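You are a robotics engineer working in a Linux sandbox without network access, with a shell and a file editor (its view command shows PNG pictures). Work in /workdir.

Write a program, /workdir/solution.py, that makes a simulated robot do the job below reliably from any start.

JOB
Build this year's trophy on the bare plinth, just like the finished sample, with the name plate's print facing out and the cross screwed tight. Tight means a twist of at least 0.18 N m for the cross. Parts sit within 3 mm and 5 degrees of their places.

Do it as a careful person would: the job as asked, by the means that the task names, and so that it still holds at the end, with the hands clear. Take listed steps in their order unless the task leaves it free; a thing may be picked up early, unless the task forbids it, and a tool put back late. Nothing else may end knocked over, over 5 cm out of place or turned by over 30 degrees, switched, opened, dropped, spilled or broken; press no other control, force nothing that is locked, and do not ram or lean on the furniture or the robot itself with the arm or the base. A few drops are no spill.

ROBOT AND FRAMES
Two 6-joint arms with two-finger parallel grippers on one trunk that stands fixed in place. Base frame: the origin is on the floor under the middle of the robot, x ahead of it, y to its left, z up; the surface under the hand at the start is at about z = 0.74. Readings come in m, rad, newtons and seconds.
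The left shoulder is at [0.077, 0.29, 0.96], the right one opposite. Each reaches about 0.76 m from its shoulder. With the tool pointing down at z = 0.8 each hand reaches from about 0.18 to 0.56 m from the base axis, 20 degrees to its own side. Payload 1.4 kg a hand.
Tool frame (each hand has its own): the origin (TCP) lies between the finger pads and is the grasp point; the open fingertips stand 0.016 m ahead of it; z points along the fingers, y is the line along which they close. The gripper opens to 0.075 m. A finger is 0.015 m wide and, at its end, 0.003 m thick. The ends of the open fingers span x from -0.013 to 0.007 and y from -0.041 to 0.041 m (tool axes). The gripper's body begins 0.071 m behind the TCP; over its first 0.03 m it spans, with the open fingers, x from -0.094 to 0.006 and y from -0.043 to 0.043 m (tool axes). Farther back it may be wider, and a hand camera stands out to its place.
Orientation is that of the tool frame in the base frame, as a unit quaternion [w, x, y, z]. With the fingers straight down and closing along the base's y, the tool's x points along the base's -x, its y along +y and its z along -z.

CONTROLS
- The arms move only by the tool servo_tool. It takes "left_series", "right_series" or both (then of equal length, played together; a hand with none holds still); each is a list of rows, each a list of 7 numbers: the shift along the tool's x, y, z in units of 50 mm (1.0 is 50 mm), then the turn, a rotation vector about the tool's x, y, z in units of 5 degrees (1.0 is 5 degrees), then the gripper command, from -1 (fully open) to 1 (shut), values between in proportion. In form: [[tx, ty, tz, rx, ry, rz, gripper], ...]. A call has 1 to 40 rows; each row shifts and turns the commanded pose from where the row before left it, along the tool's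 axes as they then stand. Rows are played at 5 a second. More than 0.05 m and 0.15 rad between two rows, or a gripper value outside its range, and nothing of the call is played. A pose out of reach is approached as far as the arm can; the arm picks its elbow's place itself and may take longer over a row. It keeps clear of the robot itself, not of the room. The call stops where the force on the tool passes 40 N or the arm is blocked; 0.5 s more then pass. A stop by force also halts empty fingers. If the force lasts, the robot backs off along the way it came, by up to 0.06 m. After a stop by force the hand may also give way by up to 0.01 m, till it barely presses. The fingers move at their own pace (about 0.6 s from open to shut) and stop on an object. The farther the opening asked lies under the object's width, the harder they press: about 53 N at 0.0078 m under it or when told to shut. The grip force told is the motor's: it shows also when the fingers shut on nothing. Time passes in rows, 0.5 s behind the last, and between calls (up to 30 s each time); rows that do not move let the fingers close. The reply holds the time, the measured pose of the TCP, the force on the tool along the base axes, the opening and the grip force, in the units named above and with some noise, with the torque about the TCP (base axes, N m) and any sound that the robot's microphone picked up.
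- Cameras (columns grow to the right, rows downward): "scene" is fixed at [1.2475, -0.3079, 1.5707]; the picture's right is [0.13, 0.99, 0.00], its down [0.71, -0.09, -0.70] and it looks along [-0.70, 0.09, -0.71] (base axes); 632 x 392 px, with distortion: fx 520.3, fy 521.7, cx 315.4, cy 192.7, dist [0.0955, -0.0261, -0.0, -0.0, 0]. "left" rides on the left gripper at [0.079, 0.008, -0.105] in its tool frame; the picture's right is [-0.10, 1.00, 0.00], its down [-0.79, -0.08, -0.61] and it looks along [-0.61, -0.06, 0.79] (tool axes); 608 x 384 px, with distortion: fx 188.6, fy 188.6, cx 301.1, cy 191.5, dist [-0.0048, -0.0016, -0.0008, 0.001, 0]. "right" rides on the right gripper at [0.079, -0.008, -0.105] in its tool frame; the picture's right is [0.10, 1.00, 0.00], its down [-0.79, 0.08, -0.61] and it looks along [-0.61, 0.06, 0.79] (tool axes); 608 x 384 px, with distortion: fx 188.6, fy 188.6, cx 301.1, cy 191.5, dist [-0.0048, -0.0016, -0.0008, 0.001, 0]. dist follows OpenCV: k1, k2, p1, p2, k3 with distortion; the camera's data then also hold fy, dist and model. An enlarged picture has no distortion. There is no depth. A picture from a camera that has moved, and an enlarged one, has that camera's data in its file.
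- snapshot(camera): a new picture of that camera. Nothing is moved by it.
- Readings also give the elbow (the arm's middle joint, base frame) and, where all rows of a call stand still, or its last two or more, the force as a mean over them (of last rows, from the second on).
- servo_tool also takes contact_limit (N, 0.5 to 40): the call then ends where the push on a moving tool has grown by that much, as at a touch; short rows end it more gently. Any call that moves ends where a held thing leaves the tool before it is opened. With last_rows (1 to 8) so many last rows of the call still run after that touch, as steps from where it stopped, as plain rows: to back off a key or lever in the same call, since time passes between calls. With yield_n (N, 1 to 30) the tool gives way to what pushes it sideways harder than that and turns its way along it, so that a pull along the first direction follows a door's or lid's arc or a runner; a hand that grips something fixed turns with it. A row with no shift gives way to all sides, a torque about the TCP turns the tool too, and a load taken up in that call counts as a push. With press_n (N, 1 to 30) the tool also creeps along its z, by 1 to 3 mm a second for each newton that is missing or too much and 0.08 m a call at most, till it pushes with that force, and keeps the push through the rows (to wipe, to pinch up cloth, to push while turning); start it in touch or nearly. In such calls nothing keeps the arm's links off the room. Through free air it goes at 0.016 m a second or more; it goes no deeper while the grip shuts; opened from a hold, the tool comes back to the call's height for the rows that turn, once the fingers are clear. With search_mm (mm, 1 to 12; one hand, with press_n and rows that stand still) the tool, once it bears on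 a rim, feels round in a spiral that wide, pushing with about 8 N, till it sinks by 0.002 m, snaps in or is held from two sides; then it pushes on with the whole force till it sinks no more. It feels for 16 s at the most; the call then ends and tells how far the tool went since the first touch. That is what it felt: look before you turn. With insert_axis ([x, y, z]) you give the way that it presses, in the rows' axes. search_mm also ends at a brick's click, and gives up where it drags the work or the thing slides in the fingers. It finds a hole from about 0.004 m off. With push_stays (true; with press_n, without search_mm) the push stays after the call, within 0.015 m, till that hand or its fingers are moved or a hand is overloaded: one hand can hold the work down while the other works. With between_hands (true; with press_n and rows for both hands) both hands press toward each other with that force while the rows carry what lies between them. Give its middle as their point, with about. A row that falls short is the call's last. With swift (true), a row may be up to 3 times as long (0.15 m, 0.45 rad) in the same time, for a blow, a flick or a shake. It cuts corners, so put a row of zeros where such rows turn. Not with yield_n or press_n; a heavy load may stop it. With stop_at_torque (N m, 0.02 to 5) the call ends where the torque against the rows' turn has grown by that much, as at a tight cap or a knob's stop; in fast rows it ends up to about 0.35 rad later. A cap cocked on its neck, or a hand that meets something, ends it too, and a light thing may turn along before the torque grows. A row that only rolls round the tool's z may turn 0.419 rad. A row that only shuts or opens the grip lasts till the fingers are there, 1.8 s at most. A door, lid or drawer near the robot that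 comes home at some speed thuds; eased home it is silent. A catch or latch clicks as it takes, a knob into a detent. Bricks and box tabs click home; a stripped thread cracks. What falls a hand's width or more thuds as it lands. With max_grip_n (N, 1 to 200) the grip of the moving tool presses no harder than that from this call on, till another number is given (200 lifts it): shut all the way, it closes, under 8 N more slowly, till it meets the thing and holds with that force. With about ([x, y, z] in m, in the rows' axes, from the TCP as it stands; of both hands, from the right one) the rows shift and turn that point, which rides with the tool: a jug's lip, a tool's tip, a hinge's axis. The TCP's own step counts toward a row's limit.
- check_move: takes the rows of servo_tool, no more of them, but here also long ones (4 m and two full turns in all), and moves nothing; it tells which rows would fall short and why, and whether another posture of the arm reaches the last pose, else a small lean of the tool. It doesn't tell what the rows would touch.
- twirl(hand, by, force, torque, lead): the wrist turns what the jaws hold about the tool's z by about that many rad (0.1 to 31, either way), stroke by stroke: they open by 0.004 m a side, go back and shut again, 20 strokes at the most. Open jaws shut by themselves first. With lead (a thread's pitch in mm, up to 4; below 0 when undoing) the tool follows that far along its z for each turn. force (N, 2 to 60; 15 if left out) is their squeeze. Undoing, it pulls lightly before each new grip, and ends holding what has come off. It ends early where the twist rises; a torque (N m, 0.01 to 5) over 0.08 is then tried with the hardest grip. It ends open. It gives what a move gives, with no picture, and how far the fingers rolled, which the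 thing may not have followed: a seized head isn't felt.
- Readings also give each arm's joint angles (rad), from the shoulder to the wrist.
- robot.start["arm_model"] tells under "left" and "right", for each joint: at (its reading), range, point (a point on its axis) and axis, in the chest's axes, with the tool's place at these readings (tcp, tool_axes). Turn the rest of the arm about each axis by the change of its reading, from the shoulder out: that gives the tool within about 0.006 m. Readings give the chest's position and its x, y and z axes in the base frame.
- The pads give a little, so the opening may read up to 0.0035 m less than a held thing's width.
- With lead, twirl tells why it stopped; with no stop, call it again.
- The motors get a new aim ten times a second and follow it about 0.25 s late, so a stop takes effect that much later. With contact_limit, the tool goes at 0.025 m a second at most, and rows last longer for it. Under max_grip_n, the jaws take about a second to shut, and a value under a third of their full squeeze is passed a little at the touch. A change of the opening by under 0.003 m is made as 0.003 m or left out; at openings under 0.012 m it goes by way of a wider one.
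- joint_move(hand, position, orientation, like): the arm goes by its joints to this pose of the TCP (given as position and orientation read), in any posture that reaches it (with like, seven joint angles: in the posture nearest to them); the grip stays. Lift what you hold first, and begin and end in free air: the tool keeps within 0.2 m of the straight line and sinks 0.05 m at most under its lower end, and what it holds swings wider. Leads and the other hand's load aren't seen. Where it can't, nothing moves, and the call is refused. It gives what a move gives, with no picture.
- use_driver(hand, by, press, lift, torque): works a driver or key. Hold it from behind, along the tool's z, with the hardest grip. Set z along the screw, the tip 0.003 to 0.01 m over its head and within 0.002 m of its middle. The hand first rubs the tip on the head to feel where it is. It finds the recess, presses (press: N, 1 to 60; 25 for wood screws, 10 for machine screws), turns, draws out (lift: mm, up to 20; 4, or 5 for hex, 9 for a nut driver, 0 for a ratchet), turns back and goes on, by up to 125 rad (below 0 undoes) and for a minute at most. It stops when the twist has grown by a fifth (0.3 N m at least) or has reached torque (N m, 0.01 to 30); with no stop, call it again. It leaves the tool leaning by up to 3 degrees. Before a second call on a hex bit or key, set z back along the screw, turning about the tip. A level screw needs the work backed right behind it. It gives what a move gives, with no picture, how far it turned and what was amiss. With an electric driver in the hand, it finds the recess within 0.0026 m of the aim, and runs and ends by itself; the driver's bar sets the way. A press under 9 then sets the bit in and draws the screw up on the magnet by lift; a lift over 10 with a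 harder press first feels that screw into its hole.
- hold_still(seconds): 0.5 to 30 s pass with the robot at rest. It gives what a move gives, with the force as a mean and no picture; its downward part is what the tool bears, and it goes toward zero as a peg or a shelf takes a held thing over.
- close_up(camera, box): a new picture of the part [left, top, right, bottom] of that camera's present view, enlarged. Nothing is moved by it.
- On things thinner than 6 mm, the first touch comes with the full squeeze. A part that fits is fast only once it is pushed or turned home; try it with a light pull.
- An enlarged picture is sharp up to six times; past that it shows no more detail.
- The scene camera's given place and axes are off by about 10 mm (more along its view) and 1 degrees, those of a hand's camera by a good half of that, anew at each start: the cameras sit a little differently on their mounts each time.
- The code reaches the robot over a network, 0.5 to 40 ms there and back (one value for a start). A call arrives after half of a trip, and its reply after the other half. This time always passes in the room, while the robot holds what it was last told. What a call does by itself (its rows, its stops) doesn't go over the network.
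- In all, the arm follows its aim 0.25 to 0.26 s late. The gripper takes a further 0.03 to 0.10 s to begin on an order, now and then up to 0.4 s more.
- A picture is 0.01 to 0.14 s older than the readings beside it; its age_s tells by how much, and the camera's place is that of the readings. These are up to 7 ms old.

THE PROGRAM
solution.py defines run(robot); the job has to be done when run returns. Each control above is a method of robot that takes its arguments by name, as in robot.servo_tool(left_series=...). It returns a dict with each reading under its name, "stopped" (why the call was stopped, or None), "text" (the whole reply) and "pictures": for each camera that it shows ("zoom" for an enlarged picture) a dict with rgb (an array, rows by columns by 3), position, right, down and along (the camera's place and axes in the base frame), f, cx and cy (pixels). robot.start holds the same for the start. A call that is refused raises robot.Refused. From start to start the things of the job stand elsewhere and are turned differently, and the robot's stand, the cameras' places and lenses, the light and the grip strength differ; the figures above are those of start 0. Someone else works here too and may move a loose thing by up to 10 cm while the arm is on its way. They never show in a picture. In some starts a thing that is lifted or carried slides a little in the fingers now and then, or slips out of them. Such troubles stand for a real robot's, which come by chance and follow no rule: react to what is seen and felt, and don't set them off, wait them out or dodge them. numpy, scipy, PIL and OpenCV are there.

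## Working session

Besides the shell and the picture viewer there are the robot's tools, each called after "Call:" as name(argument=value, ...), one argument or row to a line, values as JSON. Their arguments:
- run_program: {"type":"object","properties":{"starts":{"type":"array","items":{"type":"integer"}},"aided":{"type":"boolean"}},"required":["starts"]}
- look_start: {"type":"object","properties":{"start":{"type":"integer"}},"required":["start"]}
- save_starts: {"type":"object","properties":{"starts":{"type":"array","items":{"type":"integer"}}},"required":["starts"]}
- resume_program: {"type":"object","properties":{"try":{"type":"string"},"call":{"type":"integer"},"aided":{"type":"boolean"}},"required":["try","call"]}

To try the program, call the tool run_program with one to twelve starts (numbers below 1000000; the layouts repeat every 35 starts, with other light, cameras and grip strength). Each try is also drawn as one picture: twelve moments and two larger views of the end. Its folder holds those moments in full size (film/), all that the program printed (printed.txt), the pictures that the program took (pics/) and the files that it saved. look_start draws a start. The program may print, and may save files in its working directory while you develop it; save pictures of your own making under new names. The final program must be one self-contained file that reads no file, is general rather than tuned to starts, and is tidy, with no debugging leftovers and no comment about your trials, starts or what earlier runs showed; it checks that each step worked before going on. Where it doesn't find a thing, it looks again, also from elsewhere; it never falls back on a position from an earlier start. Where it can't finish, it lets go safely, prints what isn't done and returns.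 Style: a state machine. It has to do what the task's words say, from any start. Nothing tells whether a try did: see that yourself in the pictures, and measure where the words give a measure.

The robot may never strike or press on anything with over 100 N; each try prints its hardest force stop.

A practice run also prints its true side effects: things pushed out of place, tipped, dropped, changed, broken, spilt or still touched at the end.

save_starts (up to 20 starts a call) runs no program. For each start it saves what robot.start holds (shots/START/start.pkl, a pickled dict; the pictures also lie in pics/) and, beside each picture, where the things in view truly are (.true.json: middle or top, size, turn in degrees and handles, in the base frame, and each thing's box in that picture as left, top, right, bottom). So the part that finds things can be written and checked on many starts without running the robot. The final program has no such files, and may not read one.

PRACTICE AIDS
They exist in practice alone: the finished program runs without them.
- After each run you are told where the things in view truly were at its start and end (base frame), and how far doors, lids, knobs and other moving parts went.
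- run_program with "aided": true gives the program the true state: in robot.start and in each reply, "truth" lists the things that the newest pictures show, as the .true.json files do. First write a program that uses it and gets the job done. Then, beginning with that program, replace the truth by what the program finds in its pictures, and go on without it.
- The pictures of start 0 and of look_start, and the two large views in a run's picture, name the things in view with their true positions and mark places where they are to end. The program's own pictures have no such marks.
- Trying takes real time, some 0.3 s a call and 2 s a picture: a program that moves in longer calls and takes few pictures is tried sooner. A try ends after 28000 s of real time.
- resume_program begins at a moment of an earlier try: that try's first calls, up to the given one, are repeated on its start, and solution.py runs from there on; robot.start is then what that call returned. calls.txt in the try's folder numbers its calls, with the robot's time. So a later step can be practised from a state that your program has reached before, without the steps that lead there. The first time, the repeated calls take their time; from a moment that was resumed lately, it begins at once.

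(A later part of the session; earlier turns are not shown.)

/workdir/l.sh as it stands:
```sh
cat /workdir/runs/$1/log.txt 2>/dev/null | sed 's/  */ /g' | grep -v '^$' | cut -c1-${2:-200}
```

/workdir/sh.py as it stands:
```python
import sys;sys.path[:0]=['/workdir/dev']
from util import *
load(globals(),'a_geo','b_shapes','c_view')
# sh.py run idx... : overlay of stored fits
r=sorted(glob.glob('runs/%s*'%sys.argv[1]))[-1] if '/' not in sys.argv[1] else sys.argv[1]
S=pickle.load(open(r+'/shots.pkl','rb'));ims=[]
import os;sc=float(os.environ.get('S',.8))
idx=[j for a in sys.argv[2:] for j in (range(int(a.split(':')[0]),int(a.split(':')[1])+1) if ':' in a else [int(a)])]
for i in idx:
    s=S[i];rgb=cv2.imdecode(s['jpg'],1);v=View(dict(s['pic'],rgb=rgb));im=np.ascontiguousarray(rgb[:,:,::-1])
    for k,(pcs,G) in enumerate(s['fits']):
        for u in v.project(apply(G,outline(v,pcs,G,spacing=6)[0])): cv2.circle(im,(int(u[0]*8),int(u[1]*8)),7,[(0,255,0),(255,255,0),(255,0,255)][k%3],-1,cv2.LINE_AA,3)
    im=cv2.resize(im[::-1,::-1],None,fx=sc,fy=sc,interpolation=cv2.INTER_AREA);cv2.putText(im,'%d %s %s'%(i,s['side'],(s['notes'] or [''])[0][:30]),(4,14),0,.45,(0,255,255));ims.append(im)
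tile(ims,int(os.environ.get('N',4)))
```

Call:
run_program(
  starts=[0,2,3,4,7,9,12,27,30,32,33,34],
  aided=true,
)

```text
start 0: the program ran to its end; ended at 525 s after 394 calls; force stops 0; side effects: none; picture: runs/049_start0/film.png
truly, at the start (base frame, m): round foot middle [0.448, -0.371, 0.747], turned 161.0 degrees; large ring middle [0.664, 0.072, 0.745], turned 93.0 degrees; cone middle [0.407, 0.161, 0.753], turned 31.0 degrees; medium ring middle [0.462, -0.129, 0.745], turned 49.0 degrees; stem middle [0.577, -0.161, 0.757], turned 103.0 degrees; small ring middle [0.506, 0.206, 0.745], turned 122.0 degrees; collar middle [0.516, 0.111, 0.747], turned -33.0 degrees; neck middle [0.677, 0.006, 0.747], turned 152.0 degrees; crown middle [0.401, 0.229, 0.756], turned -101.0 degrees; name plate middle [0.57, -0.271, 0.76], turned -93.0 degrees; cross middle [0.34, 0.019, 0.748], turned 64.0 degrees; plate holder middle [0.57, -0.271, 0.746], turned -93.0 degrees; bare plinth middle [0.52, -0.01, 0.84], turned -90.0 degrees
truly, at the end (base frame, m): round foot middle [0.462, -0.305, 0.747], turned 148.0 degrees; large ring middle [0.371, -0.064, 0.745], turned 72.0 degrees; cone middle [0.407, 0.161, 0.753], turned 31.0 degrees; medium ring middle [0.462, -0.129, 0.745], turned 49.0 degrees; stem middle [0.577, -0.161, 0.757], turned 103.0 degrees; small ring middle [0.506, 0.206, 0.745], turned 122.0 degrees; collar middle [0.516, 0.111, 0.747], turned -33.0 degrees; neck middle [0.677, 0.006, 0.747], turned 152.0 degrees; crown middle [0.401, 0.229, 0.756], turned -101.0 degrees; name plate middle [0.57, -0.271, 0.76], turned -93.0 degrees; cross middle [0.403, 0.37, 0.748], turned 101.0 degrees; bare plinth middle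 [0.52, -0.01, 0.84], turned -90.0 degrees; plate holder middle [0.57, -0.271, 0.746], turned -93.0 degrees
Trouble in THREAD: the round foot has left the hand
Trouble in VERIFY: the round foot is not in its place
Trouble in PICK: the right hand is held back by something
Trouble in PICK: the right hand is held back by something
>> round foot carry OK picks 4 calls 148
Trouble in ROUTE: the cross has left the hand
>> cross low OK picks 2 calls 51
Trouble in ROUTE: the large ring has left the hand
>> large ring low OK picks 2 calls 53
real time 582

start 2: the program ran to its end; ended at 555 s after 406 calls; force stops 0; side effects: none; picture: runs/049_start2/film.png
truly, at the start (base frame, m): round foot middle [0.671, -0.304, 0.747], turned 148.0 degrees; large ring middle [0.478, 0.058, 0.745], turned -112.0 degrees; cone middle [0.307, 0.002, 0.753], turned 90.0 degrees; medium ring middle [0.306, -0.3, 0.745], turned 102.0 degrees; stem middle [0.68, -0.097, 0.757], turned -68.0 degrees; small ring middle [0.419, 0.245, 0.745], turned 46.0 degrees; collar middle [0.59, 0.001, 0.747], turned -140.0 degrees; neck middle [0.492, -0.23, 0.747], turned -172.0 degrees; crown middle [0.395, 0.009, 0.756], turned -68.0 degrees; name plate middle [0.512, -0.309, 0.76], turned -107.0 degrees; cross middle [0.385, -0.275, 0.748], turned 33.0 degrees; bare plinth middle [0.47, -0.11, 0.84], turned -90.0 degrees; plate holder middle [0.512, -0.309, 0.746], turned -107.0 degrees
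truly, at the end (base frame, m): round foot middle [0.407, -0.48, 0.747], turned 113.0 degrees; large ring middle [0.478, 0.058, 0.745], turned -112.0 degrees; cone middle [0.307, 0.002, 0.753], turned 90.0 degrees; medium ring middle [0.306, -0.3, 0.745], turned 102.0 degrees; stem middle [0.68, -0.097, 0.757], turned -68.0 degrees; small ring middle [0.419, 0.245, 0.745], turned 46.0 degrees; collar middle [0.59, 0.001, 0.747], turned -140.0 degrees; neck middle [0.492, -0.23, 0.747], turned -172.0 degrees; crown middle [0.288, 0.158, 0.756], turned -75.0 degrees; name plate middle [0.512, -0.309, 0.76], turned -107.0 degrees; cross middle [0.368, -0.242, 0.748], turned 100.0 degrees; bare plinth middle [0.47, -0.11, 0.84], turned -90.0 degrees; sample sign middle [0.703, 0.18, 0.76], turned -90.0 degrees; plate holder middle [0.512, -0.309, 0.746], turned -107.0 degrees; finished trophy middle [0.714, 0.026, 0.857], turned -83.0 degrees
Trouble in ROUTE: the round foot has left the hand
>> round foot low OK picks 3 calls 68
Trouble in ROUTE: the cross has left the hand
>> cross low OK picks 2 calls 48
Trouble in ROUTE: the crown has left the hand
Trouble in ROUTE: the crown is not seen in the hand
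>> crown low OK picks 4 calls 122
real time 657

start 3: the program ran to its end; ended at 443 s after 327 calls; force stops 0; side effects: none; picture: runs/049_start3/film.png
truly, at the start (base frame, m): round foot middle [0.679, -0.369, 0.747], turned -142.0 degrees; large ring middle [0.3, -0.337, 0.745], turned 138.0 degrees; cone middle [0.543, 0.169, 0.753], turned 39.0 degrees; medium ring middle [0.305, -0.269, 0.745], turned -83.0 degrees; stem middle [0.429, -0.418, 0.757], turned -99.0 degrees; small ring middle [0.248, -0.052, 0.745], turned -149.0 degrees; collar middle [0.546, -0.146, 0.747], turned -91.0 degrees; neck middle [0.506, -0.304, 0.747], turned 35.0 degrees; crown middle [0.332, 0.046, 0.756], turned -146.0 degrees; name plate middle [0.486, -0.44, 0.76], turned -93.0 degrees; cross middle [0.433, -0.246, 0.748], turned -143.0 degrees; bare plinth middle [0.42, -0.11, 0.84], turned -90.0 degrees; plate holder middle [0.486, -0.44, 0.746], turned -93.0 degrees; finished trophy middle [0.668, -0.036, 0.857], turned -93.0 degrees
truly, at the end (base frame, m): round foot middle [0.679, -0.369, 0.747], turned -142.0 degrees; large ring middle [0.3, -0.337, 0.745], turned 138.0 degrees; cone middle [0.543, 0.169, 0.753], turned 39.0 degrees; medium ring middle [0.305, -0.269, 0.745], turned -83.0 degrees; stem middle [0.429, -0.418, 0.757], turned -99.0 degrees; small ring middle [0.248, -0.052, 0.745], turned -149.0 degrees; collar middle [0.3, -0.598, 0.747], turned -175.0 degrees; neck middle [0.379, -0.515, 0.747], turned -4.0 degrees; crown middle [0.332, 0.046, 0.756], turned -146.0 degrees; name plate middle [0.486, -0.44, 0.76], turned -93.0 degrees; cross middle [0.376, -0.277, 0.748], turned 101.0 degrees; plate holder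 middle [0.486, -0.44, 0.746], turned -93.0 degrees; pencil middle [0.773, -0.594, 0.829], turned -29.0 degrees; bare plinth middle [0.42, -0.11, 0.84], turned -90.0 degrees; pen middle [0.776, -0.625, 0.815], turned 29.0 degrees; marker pen middle [0.803, -0.593, 0.811], turned 17.0 degrees
Trouble in ROUTE: the collar has left the hand
>> collar low OK picks 2 calls 50
Trouble in ROUTE: the cross has left the hand
>> cross low OK picks 2 calls 49
Trouble in THREAD: the neck has left the hand
Trouble in VERIFY: the neck is not in its place
>> neck carry OK picks 2 calls 91
real time 523

start 4: the program ran to its end; ended at 198 s after 142 calls; force stops 0; side effects: none; picture: runs/049_start4/film.png
truly, at the start (base frame, m): round foot middle [0.396, -0.16, 0.747], turned -97.0 degrees; large ring middle [0.274, 0.271, 0.745], turned 164.0 degrees; cone middle [0.3, 0.424, 0.753], turned 37.0 degrees; medium ring middle [0.301, -0.154, 0.745], turned 4.0 degrees; stem middle [0.526, 0.097, 0.757], turned -148.0 degrees; small ring middle [0.397, 0.203, 0.745], turned 39.0 degrees; collar middle [0.541, 0.364, 0.747], turned -100.0 degrees; neck middle [0.52, -0.005, 0.747], turned 110.0 degrees; crown middle [0.242, 0.127, 0.756], turned -50.0 degrees; name plate middle [0.536, -0.242, 0.76], turned -68.0 degrees; cross middle [0.609, 0.044, 0.748], turned 62.0 degrees; bare plinth middle [0.42, 0.09, 0.84], turned -90.0 degrees; finished trophy middle [0.581, 0.211, 0.857], turned -105.0 degrees; plate holder middle [0.536, -0.242, 0.746], turned -68.0 degrees; sample sign middle [0.653, 0.38, 0.76], turned -90.0 degrees
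truly, at the end (base frame, m): round foot middle [0.396, -0.16, 0.747], turned -97.0 degrees; large ring middle [0.274, 0.271, 0.745], turned 164.0 degrees; cone middle [0.3, 0.424, 0.753], turned 37.0 degrees; medium ring middle [0.301, -0.154, 0.745], turned 4.0 degrees; stem middle [0.526, 0.097, 0.757], turned -148.0 degrees; small ring middle [0.397, 0.203, 0.745], turned 39.0 degrees; collar middle [0.541, 0.364, 0.747], turned -100.0 degrees; neck middle [0.52, -0.005, 0.747], turned 110.0 degrees; crown middle [0.242, 0.127, 0.756], turned -50.0 degrees; name plate middle [0.536, -0.242, 0.76], turned -68.0 degrees; cross middle [0.609, 0.044, 0.748], turned 62.0 degrees; bare plinth middle [0.42, 0.09, 0.84], turned -90.0 degrees; finished trophy middle [0.581, 0.211, 0.857], turned -105.0 degrees; sample sign middle [0.653, 0.38, 0.76], turned -90.0 degrees; plate holder middle [0.536, -0.242, 0.746], turned -68.0 degrees
Traceback (most recent call last):
  File "solution.py", line 2563, in run
    try: main(robot)
         ~~~~^^^^^^^
  File "solution.py", line 2598, in main
    A=J.arm;s=J.route();u=rng.random();DEV['ok']=False
              ~~~~~~~^^
  File "solution.py", line 2144, in route
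    self.check_hold()
    ~~~~~~~~~~~~~~~^^
  File "solution.py", line 2135, in check_hold
    seen = self.lookout.measure(arm, self.name, arm.tool @ pivoted(hold, (0, swing, 0)), shift, tilts * shift, 1.1)
                                                           ~~~~~~~^^^^^^^^^^^^^^^^^^^^^
  File "solution.py", line 1439, in pivoted
    return pose(turn(turning), PAD_POINT) @ pose(None, -PAD_POINT) @ hold
           ~~~~~~~~~~~~~~~~~~~~~~~~~~~~~~~~~~~~~~~~~~~~~~~~~~~~~~~~^~~~~~
ValueError: matmul: Input operand 1 does not have enough dimensions (has 0, gufunc core with signature (n?,k),(k,m?)->(n?,m?) requires 1)
real time 283

start 7: the program ran to its end; ended at 560 s after 418 calls; force stops 0; side effects: none; picture: runs/049_start7/film.png
truly, at the start (base frame, m): round foot middle [0.372, -0.013, 0.747], turned 57.0 degrees; large ring middle [0.588, 0.21, 0.745], turned -71.0 degrees; cone middle [0.522, 0.312, 0.753], turned 82.0 degrees; medium ring middle [0.498, 0.179, 0.745], turned 100.0 degrees; stem middle [0.738, -0.108, 0.757], turned 58.0 degrees; small ring middle [0.426, 0.059, 0.745], turned -8.0 degrees; collar middle [0.511, -0.164, 0.747], turned -132.0 degrees; neck middle [0.633, -0.169, 0.747], turned -3.0 degrees; crown middle [0.508, 0.4, 0.756], turned -27.0 degrees; name plate middle [0.703, -0.273, 0.76], turned -74.0 degrees; cross middle [0.408, -0.139, 0.748], turned -12.0 degrees; bare plinth middle [0.52, -0.01, 0.84], turned -90.0 degrees
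truly, at the end (base frame, m): round foot middle [0.372, -0.013, 0.747], turned 57.0 degrees; large ring middle [0.419, 0.271, 0.745], turned -48.0 degrees; cone middle [0.522, 0.312, 0.753], turned 82.0 degrees; medium ring middle [0.415, 0.152, 0.745], turned 93.0 degrees; stem middle [0.738, -0.108, 0.757], turned 58.0 degrees; small ring middle [0.426, 0.059, 0.745], turned -8.0 degrees; collar middle [0.511, -0.164, 0.747], turned -132.0 degrees; neck middle [0.633, -0.169, 0.747], turned -3.0 degrees; crown middle [0.427, 0.468, 0.756], turned -3.0 degrees; name plate middle [0.703, -0.273, 0.76], turned -74.0 degrees; cross middle [0.408, -0.139, 0.748], turned -12.0 degrees; bare plinth middle [0.52, -0.01, 0.84], turned -90.0 degrees; sample sign middle [0.753, 0.28, 0.76], turned -90.0 degrees; finished trophy middle [0.764, 0.132, 0.857], turned -69.0 degrees
Trouble in THREAD: the crown has left the hand
Trouble in VERIFY: the crown is not in its place
Trouble in PICK: the fingers did not close on the crown
>> crown carry OK picks 3 calls 160
Trouble in ROUTE: the medium ring has left the hand
>> medium ring low OK picks 2 calls 52
Trouble in ROUTE: the large ring has left the hand
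>> large ring low OK picks 2 calls 49
real time 630

start 9: the program ran to its end; ended at 493 s after 373 calls; force stops 0; side effects: none; picture: runs/049_start9/film.png
truly, at the start (base frame, m): round foot middle [0.42, -0.374, 0.747], turned 60.0 degrees; large ring middle [0.394, 0.187, 0.745], turned 98.0 degrees; cone middle [0.635, 0.214, 0.753], turned -137.0 degrees; medium ring middle [0.452, -0.216, 0.745], turned 100.0 degrees; stem middle [0.565, -0.32, 0.757], turned -58.0 degrees; small ring middle [0.497, 0.18, 0.745], turned 136.0 degrees; collar middle [0.419, 0.028, 0.747], turned -165.0 degrees; neck middle [0.718, -0.257, 0.747], turned -28.0 degrees; crown middle [0.608, 0.284, 0.756], turned 14.0 degrees; name plate middle [0.551, -0.194, 0.76], turned -99.0 degrees; cross middle [0.554, -0.401, 0.748], turned 165.0 degrees
truly, at the end (base frame, m): round foot middle [0.42, -0.374, 0.747], turned 60.0 degrees; large ring middle [0.454, 0.32, 0.745], turned 110.0 degrees; cone middle [0.635, 0.214, 0.753], turned -137.0 degrees; medium ring middle [0.452, -0.216, 0.745], turned 100.0 degrees; stem middle [0.565, -0.32, 0.757], turned -58.0 degrees; small ring middle [0.497, 0.18, 0.745], turned 136.0 degrees; collar middle [0.419, 0.028, 0.747], turned -165.0 degrees; neck middle [0.718, -0.257, 0.747], turned -28.0 degrees; crown middle [0.417, -0.116, 0.756], turned -49.0 degrees; name plate middle [0.551, -0.194, 0.76], turned -99.0 degrees; cross middle [0.423, -0.476, 0.748], turned 60.0 degrees; bare plinth middle [0.57, -0.01, 0.84], turned -90.0 degrees; sample sign middle [0.803, 0.28, 0.76], turned -90.0 degrees; finished trophy middle [0.792, 0.132, 0.857], turned -109.0 degrees; plate holder middle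 [0.551, -0.194, 0.746], turned -99.0 degrees
Trouble in ROUTE: the cross has left the hand
>> cross low OK picks 2 calls 59
Trouble in THREAD: the crown has left the hand
Trouble in VERIFY: the crown is not in its place
Trouble in PICK: the crown is not where it was
>> crown carry OK picks 3 calls 120
Trouble in ROUTE: the large ring has left the hand
>> large ring low OK picks 2 calls 60
real time 602

start 12: the program ran to its end; ended at 566 s after 444 calls; force stops 0; side effects: none; picture: runs/049_start12/film.png
truly, at the start (base frame, m): round foot middle [0.328, -0.244, 0.747], turned 104.0 degrees; large ring middle [0.431, -0.047, 0.745], turned 84.0 degrees; cone middle [0.303, 0.209, 0.753], turned -66.0 degrees; medium ring middle [0.366, -0.141, 0.745], turned -37.0 degrees; stem middle [0.561, -0.151, 0.757], turned -152.0 degrees; small ring middle [0.298, 0.135, 0.745], turned -9.0 degrees; collar middle [0.391, 0.263, 0.747], turned 57.0 degrees; neck middle [0.262, -0.153, 0.747], turned -3.0 degrees; crown middle [0.52, 0.343, 0.756], turned -102.0 degrees; name plate middle [0.434, -0.233, 0.76], turned -80.0 degrees; cross middle [0.58, -0.065, 0.748], turned -155.0 degrees; bare plinth middle [0.47, 0.09, 0.84], turned -90.0 degrees; plate holder middle [0.434, -0.233, 0.746], turned -80.0 degrees; finished trophy middle [0.672, 0.215, 0.857], turned -66.0 degrees; sample sign middle [0.702, 0.38, 0.76], turned -90.0 degrees
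truly, at the end (base frame, m): 
Trouble in THREAD: the small ring has left the hand
Trouble in VERIFY: the small ring is not in its place
Trouble in PICK: the left hand is held back by something
>> small ring carry OK picks 3 calls 119
Trouble in THREAD: the collar has left the hand
Trouble in VERIFY: the collar is not in its place
>> collar carry OK picks 2 calls 70
Trouble in THREAD: the crown has left the hand
Trouble in VERIFY: the crown is not in its place
>> crown carry OK picks 2 calls 111
real time 663

start 27: the program ran to its end; ended at 287 s after 215 calls; force stops 0; side effects: none; picture: runs/049_start27/film.png
truly, at the start (base frame, m): round foot middle [0.462, -0.186, 0.747], turned -53.0 degrees; large ring middle [0.372, 0.051, 0.745], turned 103.0 degrees; cone middle [0.222, 0.263, 0.753], turned -69.0 degrees; medium ring middle [0.666, -0.396, 0.745], turned 18.0 degrees; stem middle [0.248, -0.102, 0.757], turned -4.0 degrees; small ring middle [0.435, 0.215, 0.745], turned 66.0 degrees; collar middle [0.281, 0.149, 0.747], turned -100.0 degrees; neck middle [0.7, -0.219, 0.747], turned -147.0 degrees; crown middle [0.285, -0.045, 0.756], turned 163.0 degrees; name plate middle [0.475, -0.423, 0.76], turned -113.0 degrees; cross middle [0.268, -0.379, 0.748], turned 45.0 degrees; bare plinth middle [0.42, -0.06, 0.84], turned -90.0 degrees; finished trophy middle [0.58, 0.011, 0.857], turned -94.0 degrees; plate holder middle [0.475, -0.423, 0.746], turned -113.0 degrees; sample sign middle [0.653, 0.23, 0.76], turned -90.0 degrees
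truly, at the end (base frame, m): round foot middle [0.462, -0.186, 0.747], turned -53.0 degrees; large ring middle [0.372, 0.051, 0.745], turned 103.0 degrees; cone middle [0.222, 0.263, 0.753], turned -69.0 degrees; medium ring middle [0.666, -0.396, 0.745], turned 18.0 degrees; stem middle [0.248, -0.102, 0.757], turned -4.0 degrees; small ring middle [0.435, 0.215, 0.745], turned 66.0 degrees; collar middle [0.281, 0.149, 0.747], turned -100.0 degrees; neck middle [0.7, -0.219, 0.747], turned -147.0 degrees; crown middle [0.33, -0.56, 0.756], turned 63.0 degrees; name plate middle [0.475, -0.423, 0.76], turned -113.0 degrees; cross middle [0.4, -0.336, 0.748], turned 125.0 degrees; plate holder middle [0.475, -0.423, 0.746], turned -113.0 degrees; bare plinth middle [0.42, -0.06, 0.84], turned -90.0 degrees; finished trophy middle [0.58, 0.011, 0.857], turned -94.0 degrees
Trouble in ROUTE: the crown has left the hand
>> crown low OK picks 2 calls 49
Trouble in ROUTE: the cross has left the hand
>> cross low OK picks 2 calls 48
   ! 215 stopped in row 7 (right hand): the held thing left the tool; the commanded pose is now the measured one []
setup trouble cross the right arm was stopped (stopped in row 7 (right hand): the held thing left the tool; the commanded pose is now the measured one)
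real time 392

start 30: the program ran to its end; ended at 483 s after 355 calls; force stops 0; side effects: none; picture: runs/049_start30/film.png
truly, at the start (base frame, m): round foot middle [0.254, -0.247, 0.747], turned -75.0 degrees; large ring middle [0.485, -0.118, 0.745], turned 46.0 degrees; cone middle [0.27, -0.002, 0.753], turned 150.0 degrees; medium ring middle [0.367, -0.187, 0.745], turned 166.0 degrees; stem middle [0.563, -0.103, 0.757], turned 115.0 degrees; small ring middle [0.517, 0.294, 0.745], turned -173.0 degrees; collar middle [0.386, 0.371, 0.747], turned -58.0 degrees; neck middle [0.546, -0.021, 0.747], turned 45.0 degrees; crown middle [0.256, 0.188, 0.756], turned -104.0 degrees; name plate middle [0.601, -0.235, 0.76], turned -91.0 degrees; cross middle [0.303, -0.072, 0.748], turned 173.0 degrees; bare plinth middle [0.42, 0.04, 0.84], turned -90.0 degrees; finished trophy middle [0.594, 0.132, 0.857], turned -77.0 degrees; plate holder middle [0.601, -0.235, 0.746], turned -91.0 degrees; sample sign middle [0.652, 0.33, 0.76], turned -90.0 degrees
truly, at the end (base frame, m): round foot middle [0.254, -0.247, 0.747], turned -75.0 degrees; large ring middle [0.485, -0.118, 0.745], turned 46.0 degrees; cone middle [0.27, -0.002, 0.753], turned 150.0 degrees; medium ring middle [0.367, -0.187, 0.745], turned 166.0 degrees; stem middle [0.563, -0.103, 0.757], turned 115.0 degrees; small ring middle [0.408, 0.482, 0.745], turned -162.0 degrees; collar middle [0.451, 0.325, 0.747], turned -62.0 degrees; neck middle [0.546, -0.021, 0.747], turned 45.0 degrees; crown middle [0.256, 0.188, 0.756], turned -104.0 degrees; name plate middle [0.601, -0.235, 0.76], turned -91.0 degrees; cross middle [0.425, -0.232, 0.748], turned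 -79.0 degrees; plate holder middle [0.601, -0.235, 0.746], turned -91.0 degrees; bare plinth middle [0.42, 0.04, 0.84], turned -90.0 degrees; finished trophy middle [0.594, 0.132, 0.857], turned -77.0 degrees; pencil middle [0.773, -0.444, 0.829], turned -29.0 degrees; pen middle [0.776, -0.475, 0.815], turned 29.0 degrees
Trouble in THREAD: the small ring has left the hand
Trouble in VERIFY: the small ring is not in its place
>> small ring carry OK picks 2 calls 73
Trouble in ROUTE: the collar has left the hand
>> collar low OK picks 2 calls 48
Trouble in START_CROSS: the cross has left the hand
Trouble in VERIFY: the cross is not in its place
>> cross carry OK picks 2 calls 89
real time 611

start 32: the program ran to its end; ended at 396 s after 290 calls; force stops 0; side effects: none; picture: runs/049_start32/film.png
truly, at the start (base frame, m): round foot middle [0.402, -0.218, 0.747], turned 129.0 degrees; large ring middle [0.37, -0.121, 0.745], turned -139.0 degrees; cone middle [0.39, 0.239, 0.753], turned -124.0 degrees; medium ring middle [0.491, -0.198, 0.745], turned -143.0 degrees; stem middle [0.297, -0.361, 0.757], turned 76.0 degrees; small ring middle [0.462, 0.162, 0.745], turned -133.0 degrees; collar middle [0.518, 0.115, 0.747], turned -25.0 degrees; neck middle [0.611, -0.068, 0.747], turned -112.0 degrees; crown middle [0.521, 0.197, 0.756], turned 33.0 degrees; name plate middle [0.58, -0.336, 0.76], turned -85.0 degrees; cross middle [0.331, -0.026, 0.748], turned -130.0 degrees; bare plinth middle [0.47, -0.01, 0.84], turned -90.0 degrees; plate holder middle [0.58, -0.336, 0.746], turned -85.0 degrees
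truly, at the end (base frame, m): round foot middle [0.432, -0.289, 0.747], turned 94.0 degrees; large ring middle [0.355, -0.129, 0.745], turned -138.0 degrees; cone middle [0.448, 0.267, 0.753], turned -122.0 degrees; medium ring middle [0.491, -0.198, 0.745], turned -143.0 degrees; stem middle [0.297, -0.361, 0.757], turned 76.0 degrees; small ring middle [0.462, 0.162, 0.745], turned -133.0 degrees; collar middle [0.518, 0.115, 0.747], turned -25.0 degrees; neck middle [0.611, -0.068, 0.747], turned -112.0 degrees; crown middle [0.521, 0.197, 0.756], turned 33.0 degrees; name plate middle [0.58, -0.336, 0.76], turned -85.0 degrees; cross middle [0.331, -0.026, 0.748], turned -130.0 degrees; sample sign middle [0.703, 0.28, 0.76], turned -90.0 degrees; bare plinth middle [0.47, -0.01, 0.84], turned -90.0 degrees; finished trophy middle [0.795, 0.051, 0.857], turned -71.0 degrees
Trouble in ROUTE: the round foot has left the hand
>> round foot low OK picks 2 calls 50
Trouble in ROUTE: the large ring has left the hand
>> large ring low OK picks 2 calls 53
Trouble in ROUTE: the cone has left the hand
>> cone low OK picks 2 calls 48
real time 559

start 33: the program ran to its end; ended at 431 s after 302 calls; force stops 0; side effects: none; picture: runs/049_start33/film.png
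truly, at the start (base frame, m): round foot middle [0.397, -0.152, 0.747], turned 106.0 degrees; large ring middle [0.393, 0.479, 0.745], turned -104.0 degrees; cone middle [0.36, 0.105, 0.753], turned 134.0 degrees; medium ring middle [0.362, 0.279, 0.745], turned -76.0 degrees; stem middle [0.569, 0.134, 0.757], turned 22.0 degrees; small ring middle [0.294, 0.232, 0.745], turned 141.0 degrees; collar middle [0.511, 0.26, 0.747], turned 115.0 degrees; neck middle [0.681, -0.072, 0.747], turned 151.0 degrees; crown middle [0.511, 0.343, 0.756], turned -67.0 degrees; name plate middle [0.507, -0.113, 0.76], turned -79.0 degrees; cross middle [0.389, -0.026, 0.748], turned 121.0 degrees; bare plinth middle [0.47, 0.09, 0.84], turned -90.0 degrees; plate holder middle [0.507, -0.113, 0.746], turned -79.0 degrees
truly, at the end (base frame, m): round foot middle [0.397, -0.152, 0.747], turned 106.0 degrees; large ring middle [0.337, -0.037, 0.745], turned 177.0 degrees; cone middle [0.36, 0.105, 0.753], turned 134.0 degrees; medium ring middle [0.362, 0.279, 0.745], turned -76.0 degrees; stem middle [0.569, 0.134, 0.757], turned 22.0 degrees; small ring middle [0.294, 0.232, 0.745], turned 141.0 degrees; collar middle [0.511, 0.26, 0.747], turned 115.0 degrees; neck middle [0.422, -0.475, 0.747], turned 74.0 degrees; crown middle [0.511, 0.343, 0.756], turned -67.0 degrees; name plate middle [0.507, -0.113, 0.76], turned -79.0 degrees; cross middle [0.464, -0.357, 0.748], turned 80.0 degrees; plate holder middle [0.507, -0.113, 0.746], turned -79.0 degrees; battery holder middle [0.335, -0.85, 0.743], turned -90.0 degrees; short panel middle [0.455, -0.878, 0.769], turned -90.0 degrees; pen middle [0.826, -0.425, 0.815], turned 29.0 degrees; pencil middle [0.823, -0.394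, 0.829], turned -29.0 degrees
Trouble in ROUTE: the cross has left the hand
>> cross low OK picks 2 calls 51
Trouble in ROUTE: the large ring has left the hand
>> large ring low OK picks 2 calls 51
Trouble in ROUTE: the neck has left the hand
>> neck low OK picks 2 calls 54
real time 568

start 34: the program ran to its end; ended at 471 s after 325 calls; force stops 0; side effects: none; picture: runs/049_start34/film.png
truly, at the start (base frame, m): round foot middle [0.265, -0.218, 0.747], turned 121.0 degrees; large ring middle [0.355, 0.223, 0.745], turned -14.0 degrees; cone middle [0.338, 0.131, 0.753], turned -74.0 degrees; medium ring middle [0.68, -0.347, 0.745], turned -17.0 degrees; stem middle [0.616, -0.199, 0.757], turned 118.0 degrees; small ring middle [0.394, 0.008, 0.745], turned 133.0 degrees; collar middle [0.461, -0.001, 0.747], turned 38.0 degrees; neck middle [0.44, -0.329, 0.747], turned -19.0 degrees; crown middle [0.454, -0.268, 0.756], turned -147.0 degrees; name plate middle [0.413, -0.442, 0.76], turned -80.0 degrees; cross middle [0.297, -0.394, 0.748], turned 161.0 degrees; bare plinth middle [0.42, -0.11, 0.84], turned -90.0 degrees; plate holder middle [0.413, -0.442, 0.746], turned -80.0 degrees; finished trophy middle [0.652, -0.07, 0.857], turned -65.0 degrees
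truly, at the end (base frame, m): round foot middle [0.265, -0.218, 0.747], turned 121.0 degrees; large ring middle [0.428, 0.295, 0.745], turned 5.0 degrees; cone middle [0.396, 0.137, 0.753], turned -68.0 degrees; medium ring middle [0.68, -0.347, 0.745], turned -17.0 degrees; stem middle [0.325, 0.055, 0.757], turned 159.0 degrees; small ring middle [0.394, 0.008, 0.745], turned 133.0 degrees; collar middle [0.461, -0.001, 0.747], turned 38.0 degrees; neck middle [0.44, -0.329, 0.747], turned -19.0 degrees; crown middle [0.454, -0.268, 0.756], turned -147.0 degrees; name plate middle [0.413, -0.442, 0.76], turned -80.0 degrees; cross middle [0.297, -0.394, 0.748], turned 161.0 degrees; bare plinth middle [0.42, -0.11, 0.84], turned -90.0 degrees; finished trophy middle [0.652, -0.07, 0.857], turned -65.0 degrees; sample sign middle [0.653, 0.18, 0.76], turned -90.0 degrees
Trouble in ROUTE: the cone has left the hand
>> cone low OK picks 2 calls 51
Trouble in ROUTE: the large ring has left the hand
>> large ring low OK picks 2 calls 52
Trouble in ROUTE: the stem has left the hand
>> stem low OK picks 2 calls 72
real time 620
```

```bash
cd /workdir; sh l.sh 049_start4 170 | tail -14; echo; sh l.sh 049_start0 150 | grep -A40 "#### drop round" | grep -v "identify\|survey\|clutter" | tail -28;  echo; sh l.sh 049_start12 150 | grep -B7 "held back"; echo;  sh l.sh 049_start2 150 | grep -A60 "#### drop crown" | grep -v "identify\|survey\|clutter\|==" | head -40
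```

```text
124[51] clutter [0.66 0.39 0.86 0.07 0.04 1.56 0. ]
125[52] identify [('stem', 0.96), ('crown', 0.19)]
125[52] survey left [0.29 0.18 1.12] 1162.00 11 [[0.651174618867178, 0.3897878118556384]]
125[52] pick stem left 42.00 -38.56 3.16 0.04 up [0. 0. 1.] at [0.52 0.1 0.74] pad [-0. -0. 27.94]
129[53] gone stem
130[54] identify [('collar', 0.17)]
130[54] clutter [0.55 0.08 0.79 0.02 0.04 0.8 0. ]
136[56] clutter [0.66 0.39 0.86 0.07 0.04 1.56 0. ]
137[57] identify [('stem', 0.97), ('crown', 0.19)]
137[57] survey left [0.29 0.16 1.14] 1148.00 11 [[0.6498555872914304, 0.38649235078584687]]
137[57] pick stem left 42.00 -38.54 3.21 0.04 up [0. 0. 1.] at [0.52 0.1 0.74] pad [ 0. -0. 27.94]
141[58] gone stem
142[59] identify [('collar', 0.17)]
142[59] clutter [0.55 0.08 0.79 0.02 0.04 0.8 0. ]

130[44] measure round foot 0.03 0.08 [ 0.3 0. 0.4 0.1 -0.6 1.1]
132[44] watch 457 False 2.53 [ 0.24 -0.07 -0.09] 65.32
135[45] plinth 0.98 [-2.08 1.99 -0.35 1.09 11.05 3.56]
136[46] measure round foot 0.02 0.21 [ 1.2 -0.4 1.2 0.5 0.5 4.1]
138[46] watch 469 False 2.07 [ 0.21 0.08 -0.09] 111.16
141[47] plinth 0.99 [-0.45 -1.17 -0.89 -3.71 4.59 -3.82]
142[48] measure round foot 0.02 0.01 [ 0. -0.1 -0.1 0.9 -0.7 -1.6]
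142[48] TROUBLE the round foot is not in its place
142[48] == RECOVER round foot
 truth [([0.512, -0.338, 0.747], 165.0, 0)]
149[48] == CHOOSE round foot
169[56] fallen round foot 0.95 0.37 0.60 [0.95, 0.89, 0.86, 0.92, 0.9, 0.88, 0.85, 0.84] [0.74 0.24 0.77] [-0.01 0.97 0.26]
177[60] fallen round foot 1.65 0.77 0.43 [1.65, 1.58, 1.62, 1.59, 1.42, 1.6, 1.34, 1.43] [ 0.51 -0.35 0.74] [-0.12 0.09 0.99]
177[60] == PICK round foot
177[60] pick round foot right 36.00 -6.50 1.51 0.07 up [-0.12 0.09 0.99] at [ 0.51 -0.35 0.74] pad [-0. -0. 5.75]
182[62] measure round foot 0.82 0.98 [ 7.9 -5.2 -5.5 -87.6 0.3 0.5]
185[63] measure round foot 0.29 0.95 [ 0.4 -1.7 2.9 18.2 -23.4 -0.4]
196[63] TROUBLE the right hand is held back by something
196[63] == RECOVER round foot
 truth [([0.512, -0.338, 0.747], 165.0, 0)]
203[63] == CHOOSE round foot
203[63] == PICK round foot
203[63] pick round foot right 42.00 -6.96 2.10 0.07 up [-0.12 0.01 0.99] at [ 0.51 -0.36 0.74] pad [0. 0. 5.75]
210[65] measure round foot 0.79 0.98 [ 3.2 0.1 0.9 -1.7 -7.1 -0.3]
213[66] measure round foot 0.36 0.92 [ 1. -0.2 1.9 -10.3 -63.1 -0.2]
224[66] TROUBLE the right hand is held back by something
224[66] == RECOVER round foot
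 truth [([0.512, -0.338, 0.747], 165.0, 0)]

169[58] survey left [0.22 0.26 1.13] 248.91 10 [[0.3283831623045931, 0.1308564215236591]]
175[60] fallen small ring 1.55 0.98 0.25 [1.55, 1.53, 0.84, 1.01, 0.83, 0.8, 0.86] [0.33 0.13 0.75] [ 0.01 1. -0. ]
175[60] survey right [ 0.36 -0.2 1.12] 135.09 11 
175[60] == PICK small ring
175[60] pick small ring left -24.00 -115.84 3.27 0.04 up [ 0.01 -1. 0. ] at [0.33 0.13 0.75] pad [0. 0. 5.75]
182[62] measure small ring 0.85 0.94 [ 2.3 10.8 -1.7 18.2 -22.7 -0. ]
185[63] measure small ring 0.69 0.91 [-0.6 -2.1 0.7 5.6 14.4 0. ]
196[63] TROUBLE the left hand is held back by something

#### drop crown 0.20482495458516703
292[82] TROUBLE the crown has left the hand
 truth [([0.448, 0.004, 0.755], -106.0, 180)]
308[84] fallen crown 1.94 0.99 0.09 [1.94, 1.61, 1.54, 1.6, 1.6, 1.2, 1.2, 1.19, 1.31, 1.31, 1.5, 1.26] [0.46 0.01 0.77] [ 0. -0. -1.]
308[84] pick crown left 48.00 -126.06 46.25 0.05 up [ 0. -0. -1.] at [0.46 0.01 0.77] pad [-0. -0. 24.]
315[86] measure crown 0.97 0.93 [-2. -1.4 -0.9 5.7 -0.8 -0.1]
318[87] measure crown 0.91 0.50 [-1.4 1. 0.1 -1.8 -3.4 -0.4]
321[87] settle 3
322[87] closed 33.90 35.02
325[88] measure crown 0.87 0.38 [-0.2 0.8 0.6 20.1 -3.4 -3.6]
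326[89] measure crown 0.88 0.39 [-0.2 0.7 0.6 21.8 -3.8 40.2]
327[90] measure crown 0.58 0.24 [ 1.6 -1.3 0.6 -35. -58.7 7.5]
328[91] measure crown 0.58 0.41 [ -1.8 2.6 1.2 -26.8 -32.4 -8.8]
329[92] measure crown 0.46 0.40 [ 2. -2.4 0.9 -23.8 -25.1 -6. ]
330[93] measure crown 0.51 0.44 [ -3.9 5.2 2.6 -22.3 -12.2 7.9]
330[93] TROUBLE the crown is not seen in the hand
 truth [([0.445, 0.005, 0.799], -106.0, 179)]
337[94] measure crown 0.88 0.40 [ -0.1 0.6 0.5 8.7 -13.8 2. ]
338[95] measure crown 0.94 0.42 [ 0.7 -0.2 0.2 6.9 -41. 13.7]
338[95] relay [0.31 0.25 0.75] -42.75 62.72
343[96] measure crown 1.00 0.84 [-0.6 0.7 0.3 10. 34.1 2.7]
345[96] settle 0
 truth [([0.291, 0.244, 0.756], -159.0, 70)]
353[98] fallen crown 1.91 0.97 0.20 [1.91, 1.62, 1.91, 1.61, 1.23, 1.24, 1.24, 1.2, 1.27, 1.62, 1.22, 1.23] [0.3 0.26 0.75] [0.06 0.93 0.35]
353[98] pick crown left -3.00 -114.83 3.42 0.05 up [0.06 0.93 0.35] at [0.3 0.26 0.75] pad [-0. 0. 18.5]
359[101] measure crown 1.00 0.99 [ 1.3 5.4 -3.3 17. -4.6 -0.1]
362[102] measure crown 0.99 0.98 [ 0.6 -0.2 0.5 19.3 -2.5 -1.1]
363[102] settle 1
364[102] closed 33.90 34.93
367[103] measure crown 0.95 0.96 [-0. 0.5 -0.4 25.4 1.7 -1.9]
367[103] relay [0.29 0.17 0.75] -21.90 -33.68
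370[104] measure crown 0.93 0.87 [-0. -0.4 -0. -4.4 0.6 0.5]
372[104] settle 0
 truth [([0.282, 0.164, 0.756], -78.0, 70)]
380[106] fallen crown 1.93 0.98 0.19 [1.93, 1.63, 1.92, 1.61, 1.25, 1.24, 1.24, 1.58, 1.25, 1.23, 1.24, 1.24] [0.28 0.18 0.75] [0.02 0.94 0.34]
380[106] pick crown left -24.00 -33.78 0.93 0.05 up [0.02 0.94 0.35] at [0.28 0.18 0.75] pad [ 0. -0. 18.5]
385[108] measure crown 0.97 1.00 [-0.3 3.6 0.7 19.8 -0. -0.1]
388[109] measure crown 0.94 0.94 [ 0.7 0.2 1. 19.8 0.5 -0.4]
389[109] settle 1
390[109] closed 33.90 35.00
```

```bash
cd /workdir && S=.55 N=3 python3 sh.py runs/049_start4 53 54 57 && cp v/a.png v/b.png && S=.55 N=3 python3 sh.py runs/049_start0 60 62 63 && cp v/a.png v/c.png && S=.55 N=3 python3 sh.py runs/049_start12 60 62 63 && python3 -c "
from PIL import Image
import numpy as np
a=[np.array(Image.open('v/%s.png'%n).convert('RGB')) for n in 'bca'];w=max(x.shape[1] for x in a)
Image.fromarray(np.vstack([np.pad(x,((0,0),(0,w-x.shape[1]),(0,0))) for x in a])).save('v/a.png')"; sed -n '1,200p' dev/b_shapes.py | sed -n '80,158p'
```

```text
def placed(name):
    """A thing's pieces in their place on the plinth."""
    return [apply(goal_on_plinth(name), piece) for piece in SHAPES[name].pieces]


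def resting(shape, rotation):
    """The pose in which a turned shape touches a level plane, with its middle over the origin."""
    return pose(rotation, -np.r_[rotation[:2] @ shape.middle, np.min(shape.points @ rotation[2])])


def stable_ups(name, side):
    """The directions in a thing's own frame that may point up as it lies still, the handiest first.

    A turned part can lie with any side up, so that side is given.
    """
    if name == "name plate":
        return np.array([UP, (-1, 0, 0), (1, 0, 0)])
    tilts = (CROSS_TILT, -CROSS_TILT, 0) if name == "cross" else np.array((0, *STACK[name].tilts)) * DEG
    side = level(np.pi / 2 if name == "cross" else bearing(side))
    return np.array([np.sin(tilt) * side + np.cos(tilt) * UP for tilt in tilts])


def usual(name, frame):
    """Does a thing rest as it is laid out for the job: the cross on its face, all others upright?"""
    return abs(frame[2, 1]) > 0.98 if name == "cross" else frame[2, 2] > 0.998


def swung(shape, rotation):
    """The change of pose that turns a shape about its middle."""
    return pose(rotation, shape.middle - rotation @ shape.middle)


def levelled(name, frame):
    """A measured pose, set exactly into a stable rest if it is nearly in one."""
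    up = frame[2, :3]
    rest = max(stable_ups(name, up), key=lambda rest: rest @ up)
    return frame @ swung(SHAPES[name], turn(np.cross(rest, up))) if angle_between(rest, up) < 0.08 else frame


def lookalikes(name, frame):
    """A pose and, where it looks the same, that pose end over end: for an even part, or a plate that hides its print."""
    even = frame[2, 0] > 0.7 if name == "name plate" else name in STACK and 180 not in STACK[name].tilts and frame[2, 2] < 0.9
    return [frame, frame @ swung(SHAPES[name], turn([np.pi, 0, 0]))] if even else [frame]


def rests(name):
    """The poses in which a thing may lie at the origin of a level plane."""
    if name in STACK:
        rotations = [np.eye(3)]
    elif name == "cross":
        rotations = [turn(yaw * UP) @ turn([CROSS_TILT, 0, 0]) for yaw in np.arange(0, 360, 12) * DEG]
    else:
        rotations = [turn(yaw * UP) for yaw in np.arange(-90, 90, 10) * DEG]
    return [resting(AT_REST[name], rotation) for rotation in rotations]


def falls(name):
    """The same for a thing that has fallen, and may be tipped over or lean on something."""
    if name == "name plate":
        angles = [(0, 0), (0, 25), (0, 50), (0, 70), (0, 90), (10, 0), (90, 0), (90, 35), (90, 60), (90, 78)]
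    elif name == "cross":
        angles = [(0, 0), (CROSS_TILT / DEG, 0), (0, 75), (0, 130)]
    else:
        angles = [(tilt, 0) for tilt in (0, 20, *STACK[name].tilts)]
    return [resting(SHAPES[name], turn(yaw * UP) @ turn([0, pitch * DEG, 0]) @ turn([roll * DEG, 0, 0]))
            for roll, pitch in angles for yaw in np.arange(0, 360, 360 if name in STACK and roll % 180 == 0 else 15) * DEG]


FINGER_SECTIONS = [(16, -4.1, 2.8), (1.8, -16.8, 5.25), (-11.3, -24.6, 7.55), (-35, -38.3, 17.3), (-71, -60, 30)]


def fingers(opening):
    """Convex pieces of both fingers in the tool's frame, from sections of (z, least x, thickness)."""
    half = opening / MM / 2
    return [np.vstack([block((low, 7), (side * half, side * (half + thick)), (z,)) for z, low, thick in pair])
            for pair in zip(FINGER_SECTIONS, FINGER_SECTIONS[1:]) for side in (-1, 1)]
```

View /workdir/v/a.png

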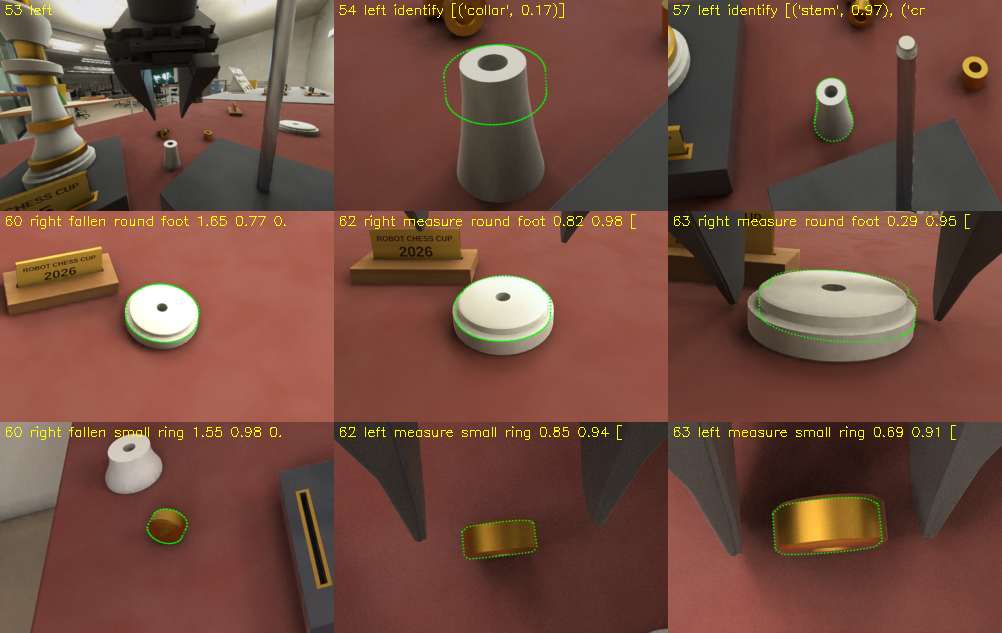

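```bash
cd /workdir && sed -n '1,/^class Fit/p' dev/c_view.py | sed -n '1,125p'
```

```text
# ---------------------------------------------------------------- pictures

class View:
    """An enlarged (distortion-free) picture, its lens and its material maps."""

    def __init__(self, picture, camera=None, table_colour=None):
        self.camera = camera
        self.rgb = picture["rgb"].astype(np.float32)
        self.height, self.width = self.rgb.shape[:2]
        self.focal = picture["f"]
        self.centre = np.array([picture["cx"], picture["cy"]])
        logs = np.log(cv2.GaussianBlur(self.rgb, (0, 0), 0.9) + 6.0)
        green, blue, light = logs[..., 1] - logs[..., 0], logs[..., 2] - logs[..., 1], logs[..., 1]
        reddish = (green < -0.42) & (blue > -0.5) & (logs[..., 0] > 3.7)
        if reddish.mean() > 0.15 or table_colour is None:
            table_colour = [float(np.median(m[reddish])) for m in (green, blue, light)] if reddish.any() \
                else [-0.68, -0.12, 4.2]
        self.table_colour = table_colour
        green, blue, light = (m - c for m, c in zip((green, blue, light), table_colour))
        brass, yellow = ramp(-blue, 0.25, 0.55), ramp(-blue, 0.14, 0.26)
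        grey = ramp(green, 0.17, 0.37) * (1 - brass)
        gold = yellow * ramp(1.5 * green - blue, 0.7, 0.86)         # brass in any light, but never wood
        bright = ramp(light, 0.15, 0.45)
        self.maps = {"yellow": yellow, "brass": brass, "gold": gold,
                     "grey": grey, "white": grey * ramp(light, 0.0, 0.3),
                     "dark": np.maximum(grey * (1 - bright), ramp(-light, 0.45, 0.8)),
                     "table": (1 - yellow) * (1 - grey)}

    @cached_property
    def over_table(self):
        """The convex outline of the table's top, which parts things at its edge from the floor beyond."""
        mask = np.zeros((self.height, self.width), np.uint8)
        top = cv2.findNonZero(np.uint8(grown(grown(self.maps["table"] > 0.8, -3), 2)))
        return (mask if top is None else cv2.fillConvexPoly(mask, cv2.convexHull(top), 1)) > 0

    def project(self, points):
        return points[..., :2] / np.maximum(points[..., 2:], 0.005) * self.focal + self.centre

    def ray(self, pixel):
        return np.r_[(np.asarray(pixel) - self.centre) / self.focal, 1.0]

    def on_plane(self, pixel, height):
        """Where the ray through a pixel meets a level plane; far away if it does not."""
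        ray = self.camera[:3, :3] @ self.ray(pixel)
        return self.camera[:3, 3] + ray * (height - self.camera[2, 3]) / min(ray[2], -0.02)

    def contains(self, pixels, margin=0.0):
        return np.all((pixels > margin) & (pixels < [self.width - 1 - margin, self.height - 1 - margin]), axis=-1)

    def across(self, image, pixels, normals, offsets):
        """Samples of an image along the normals through the pixels."""
        at = (pixels[:, None] + offsets[None, :, None] * normals[:, None]).astype(np.float32)
        return cv2.remap(image, at[..., 0], at[..., 1], cv2.INTER_LINEAR, borderMode=cv2.BORDER_REPLICATE)

    def material_edges(self, pixels, normals, material, reach):
        """Offsets at which a material ends along each normal, and how clearly it does."""
        band = int(np.clip(reach // 2, 2, 6))
        offsets = np.arange(-reach - band, reach + band) + 0.5
        sums = np.cumsum(np.pad(self.across(self.maps[material], pixels, normals, offsets), ((0, 0), (1, 0))), 1)
        step = (2 * sums[:, band:-band] - sums[:, :-2 * band] - sums[:, 2 * band:]) / band
        places = np.arange(-reach, reach + 1)
        best = np.argmax(step * (1 - 0.3 * np.abs(places) / reach), 1)
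        return places[best].astype(float), step[np.arange(len(best)), best]

    def colour_edges(self, pixels, normals, reach):
        """Sub-pixel offsets of the strongest colour step along each normal, and its clarity."""
        offsets = np.arange(-reach - 2, reach + 2.01, 0.5)
        colours = self.across(self.rgb, pixels, normals, offsets)
        smooth = (colours[:, :-2] + colours[:, 1:-1] + colours[:, 2:]) / 3
        step = np.linalg.norm(smooth[:, 4:] - smooth[:, :-4], axis=2)
        places = offsets[3:-3]
        best = 1 + np.argmax((step * (1 - 0.4 * np.abs(places) / reach))[:, 1:-1], 1)
        before, peak, after = (step[np.arange(len(best)), best + k] for k in (-1, 0, 1))
        fraction = np.clip((before - after) / np.minimum(2 * (before - 2 * peak + after), -1e-3), -1, 1)
        return places[best] + 0.5 * fraction, np.clip((peak - 4) / 16, 0, 1)


def ramp(values, low, high):
    return np.clip((values - low) / (high - low), 0, 1).astype(np.float32)


def hull_of(view, points):
    """Indices and pixels of the convex outline of camera-frame points, with its outward normals."""
    pixels = view.project(points)
    order = cv2.convexHull(pixels.astype(np.float32), returnPoints=False, clockwise=False).ravel()
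    sides = np.roll(pixels[order], -1, 0) - pixels[order]
    lengths = np.maximum(np.linalg.norm(sides, axis=1), 1e-9)
    return order, pixels[order], np.c_[sides[:, 1], -sides[:, 0]] / lengths[:, None], lengths


def within(hull, pixels, margin=0.0):
    _, corners, normals, _ = hull
    return np.all(pixels @ normals.T - np.sum(corners * normals, 1) < margin, axis=1)


def outline(view, pieces, frame, covers=(), spacing=3.0):
    """Points on the visible silhouette of a union of convex pieces (in their own frame) and their normals.

    frame takes the pieces into the camera's frame; covers are pieces that hide them, already in that frame.
    """
    hulls = [hull_of(view, apply(frame, piece)) for piece in pieces]
    points, normals, owners = [], [], []
    for index, (piece, (order, _, outward, lengths)) in enumerate(zip(pieces, hulls)):
        ends = np.cumsum(lengths)
        at = np.arange(0.5, ends[-1], max(spacing, ends[-1] / 600))
        side = np.searchsorted(ends, at)
        share = (1 - (ends[side] - at) / lengths[side])[:, None]
        points.append(piece[order[side]] * (1 - share) + piece[np.roll(order, -1)[side]] * share)
        normals.append(outward[side])
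        owners.append(np.full(len(at), index))
    points, normals, owners = np.vstack(points), np.vstack(normals), np.concatenate(owners)
    pixels = view.project(apply(frame, points))
    keep = view.contains(pixels, 3)
    for index, hull in enumerate(hulls):
        keep &= (owners == index) | ~within(hull, pixels + 0.3 * normals)
    for cover in covers:
        keep &= ~within(hull_of(view, cover), pixels, 2 + view.focal * 0.004)
    return points[keep], normals[keep]


def blobs(mask, least):
    """The mask of each connected patch that has at least so many pixels."""
    count, labels, stats, _ = cv2.connectedComponentsWithStats(mask.astype(np.uint8))
    return [labels == index for index in range(1, count) if stats[index, cv2.CC_STAT_AREA] >= least]
```

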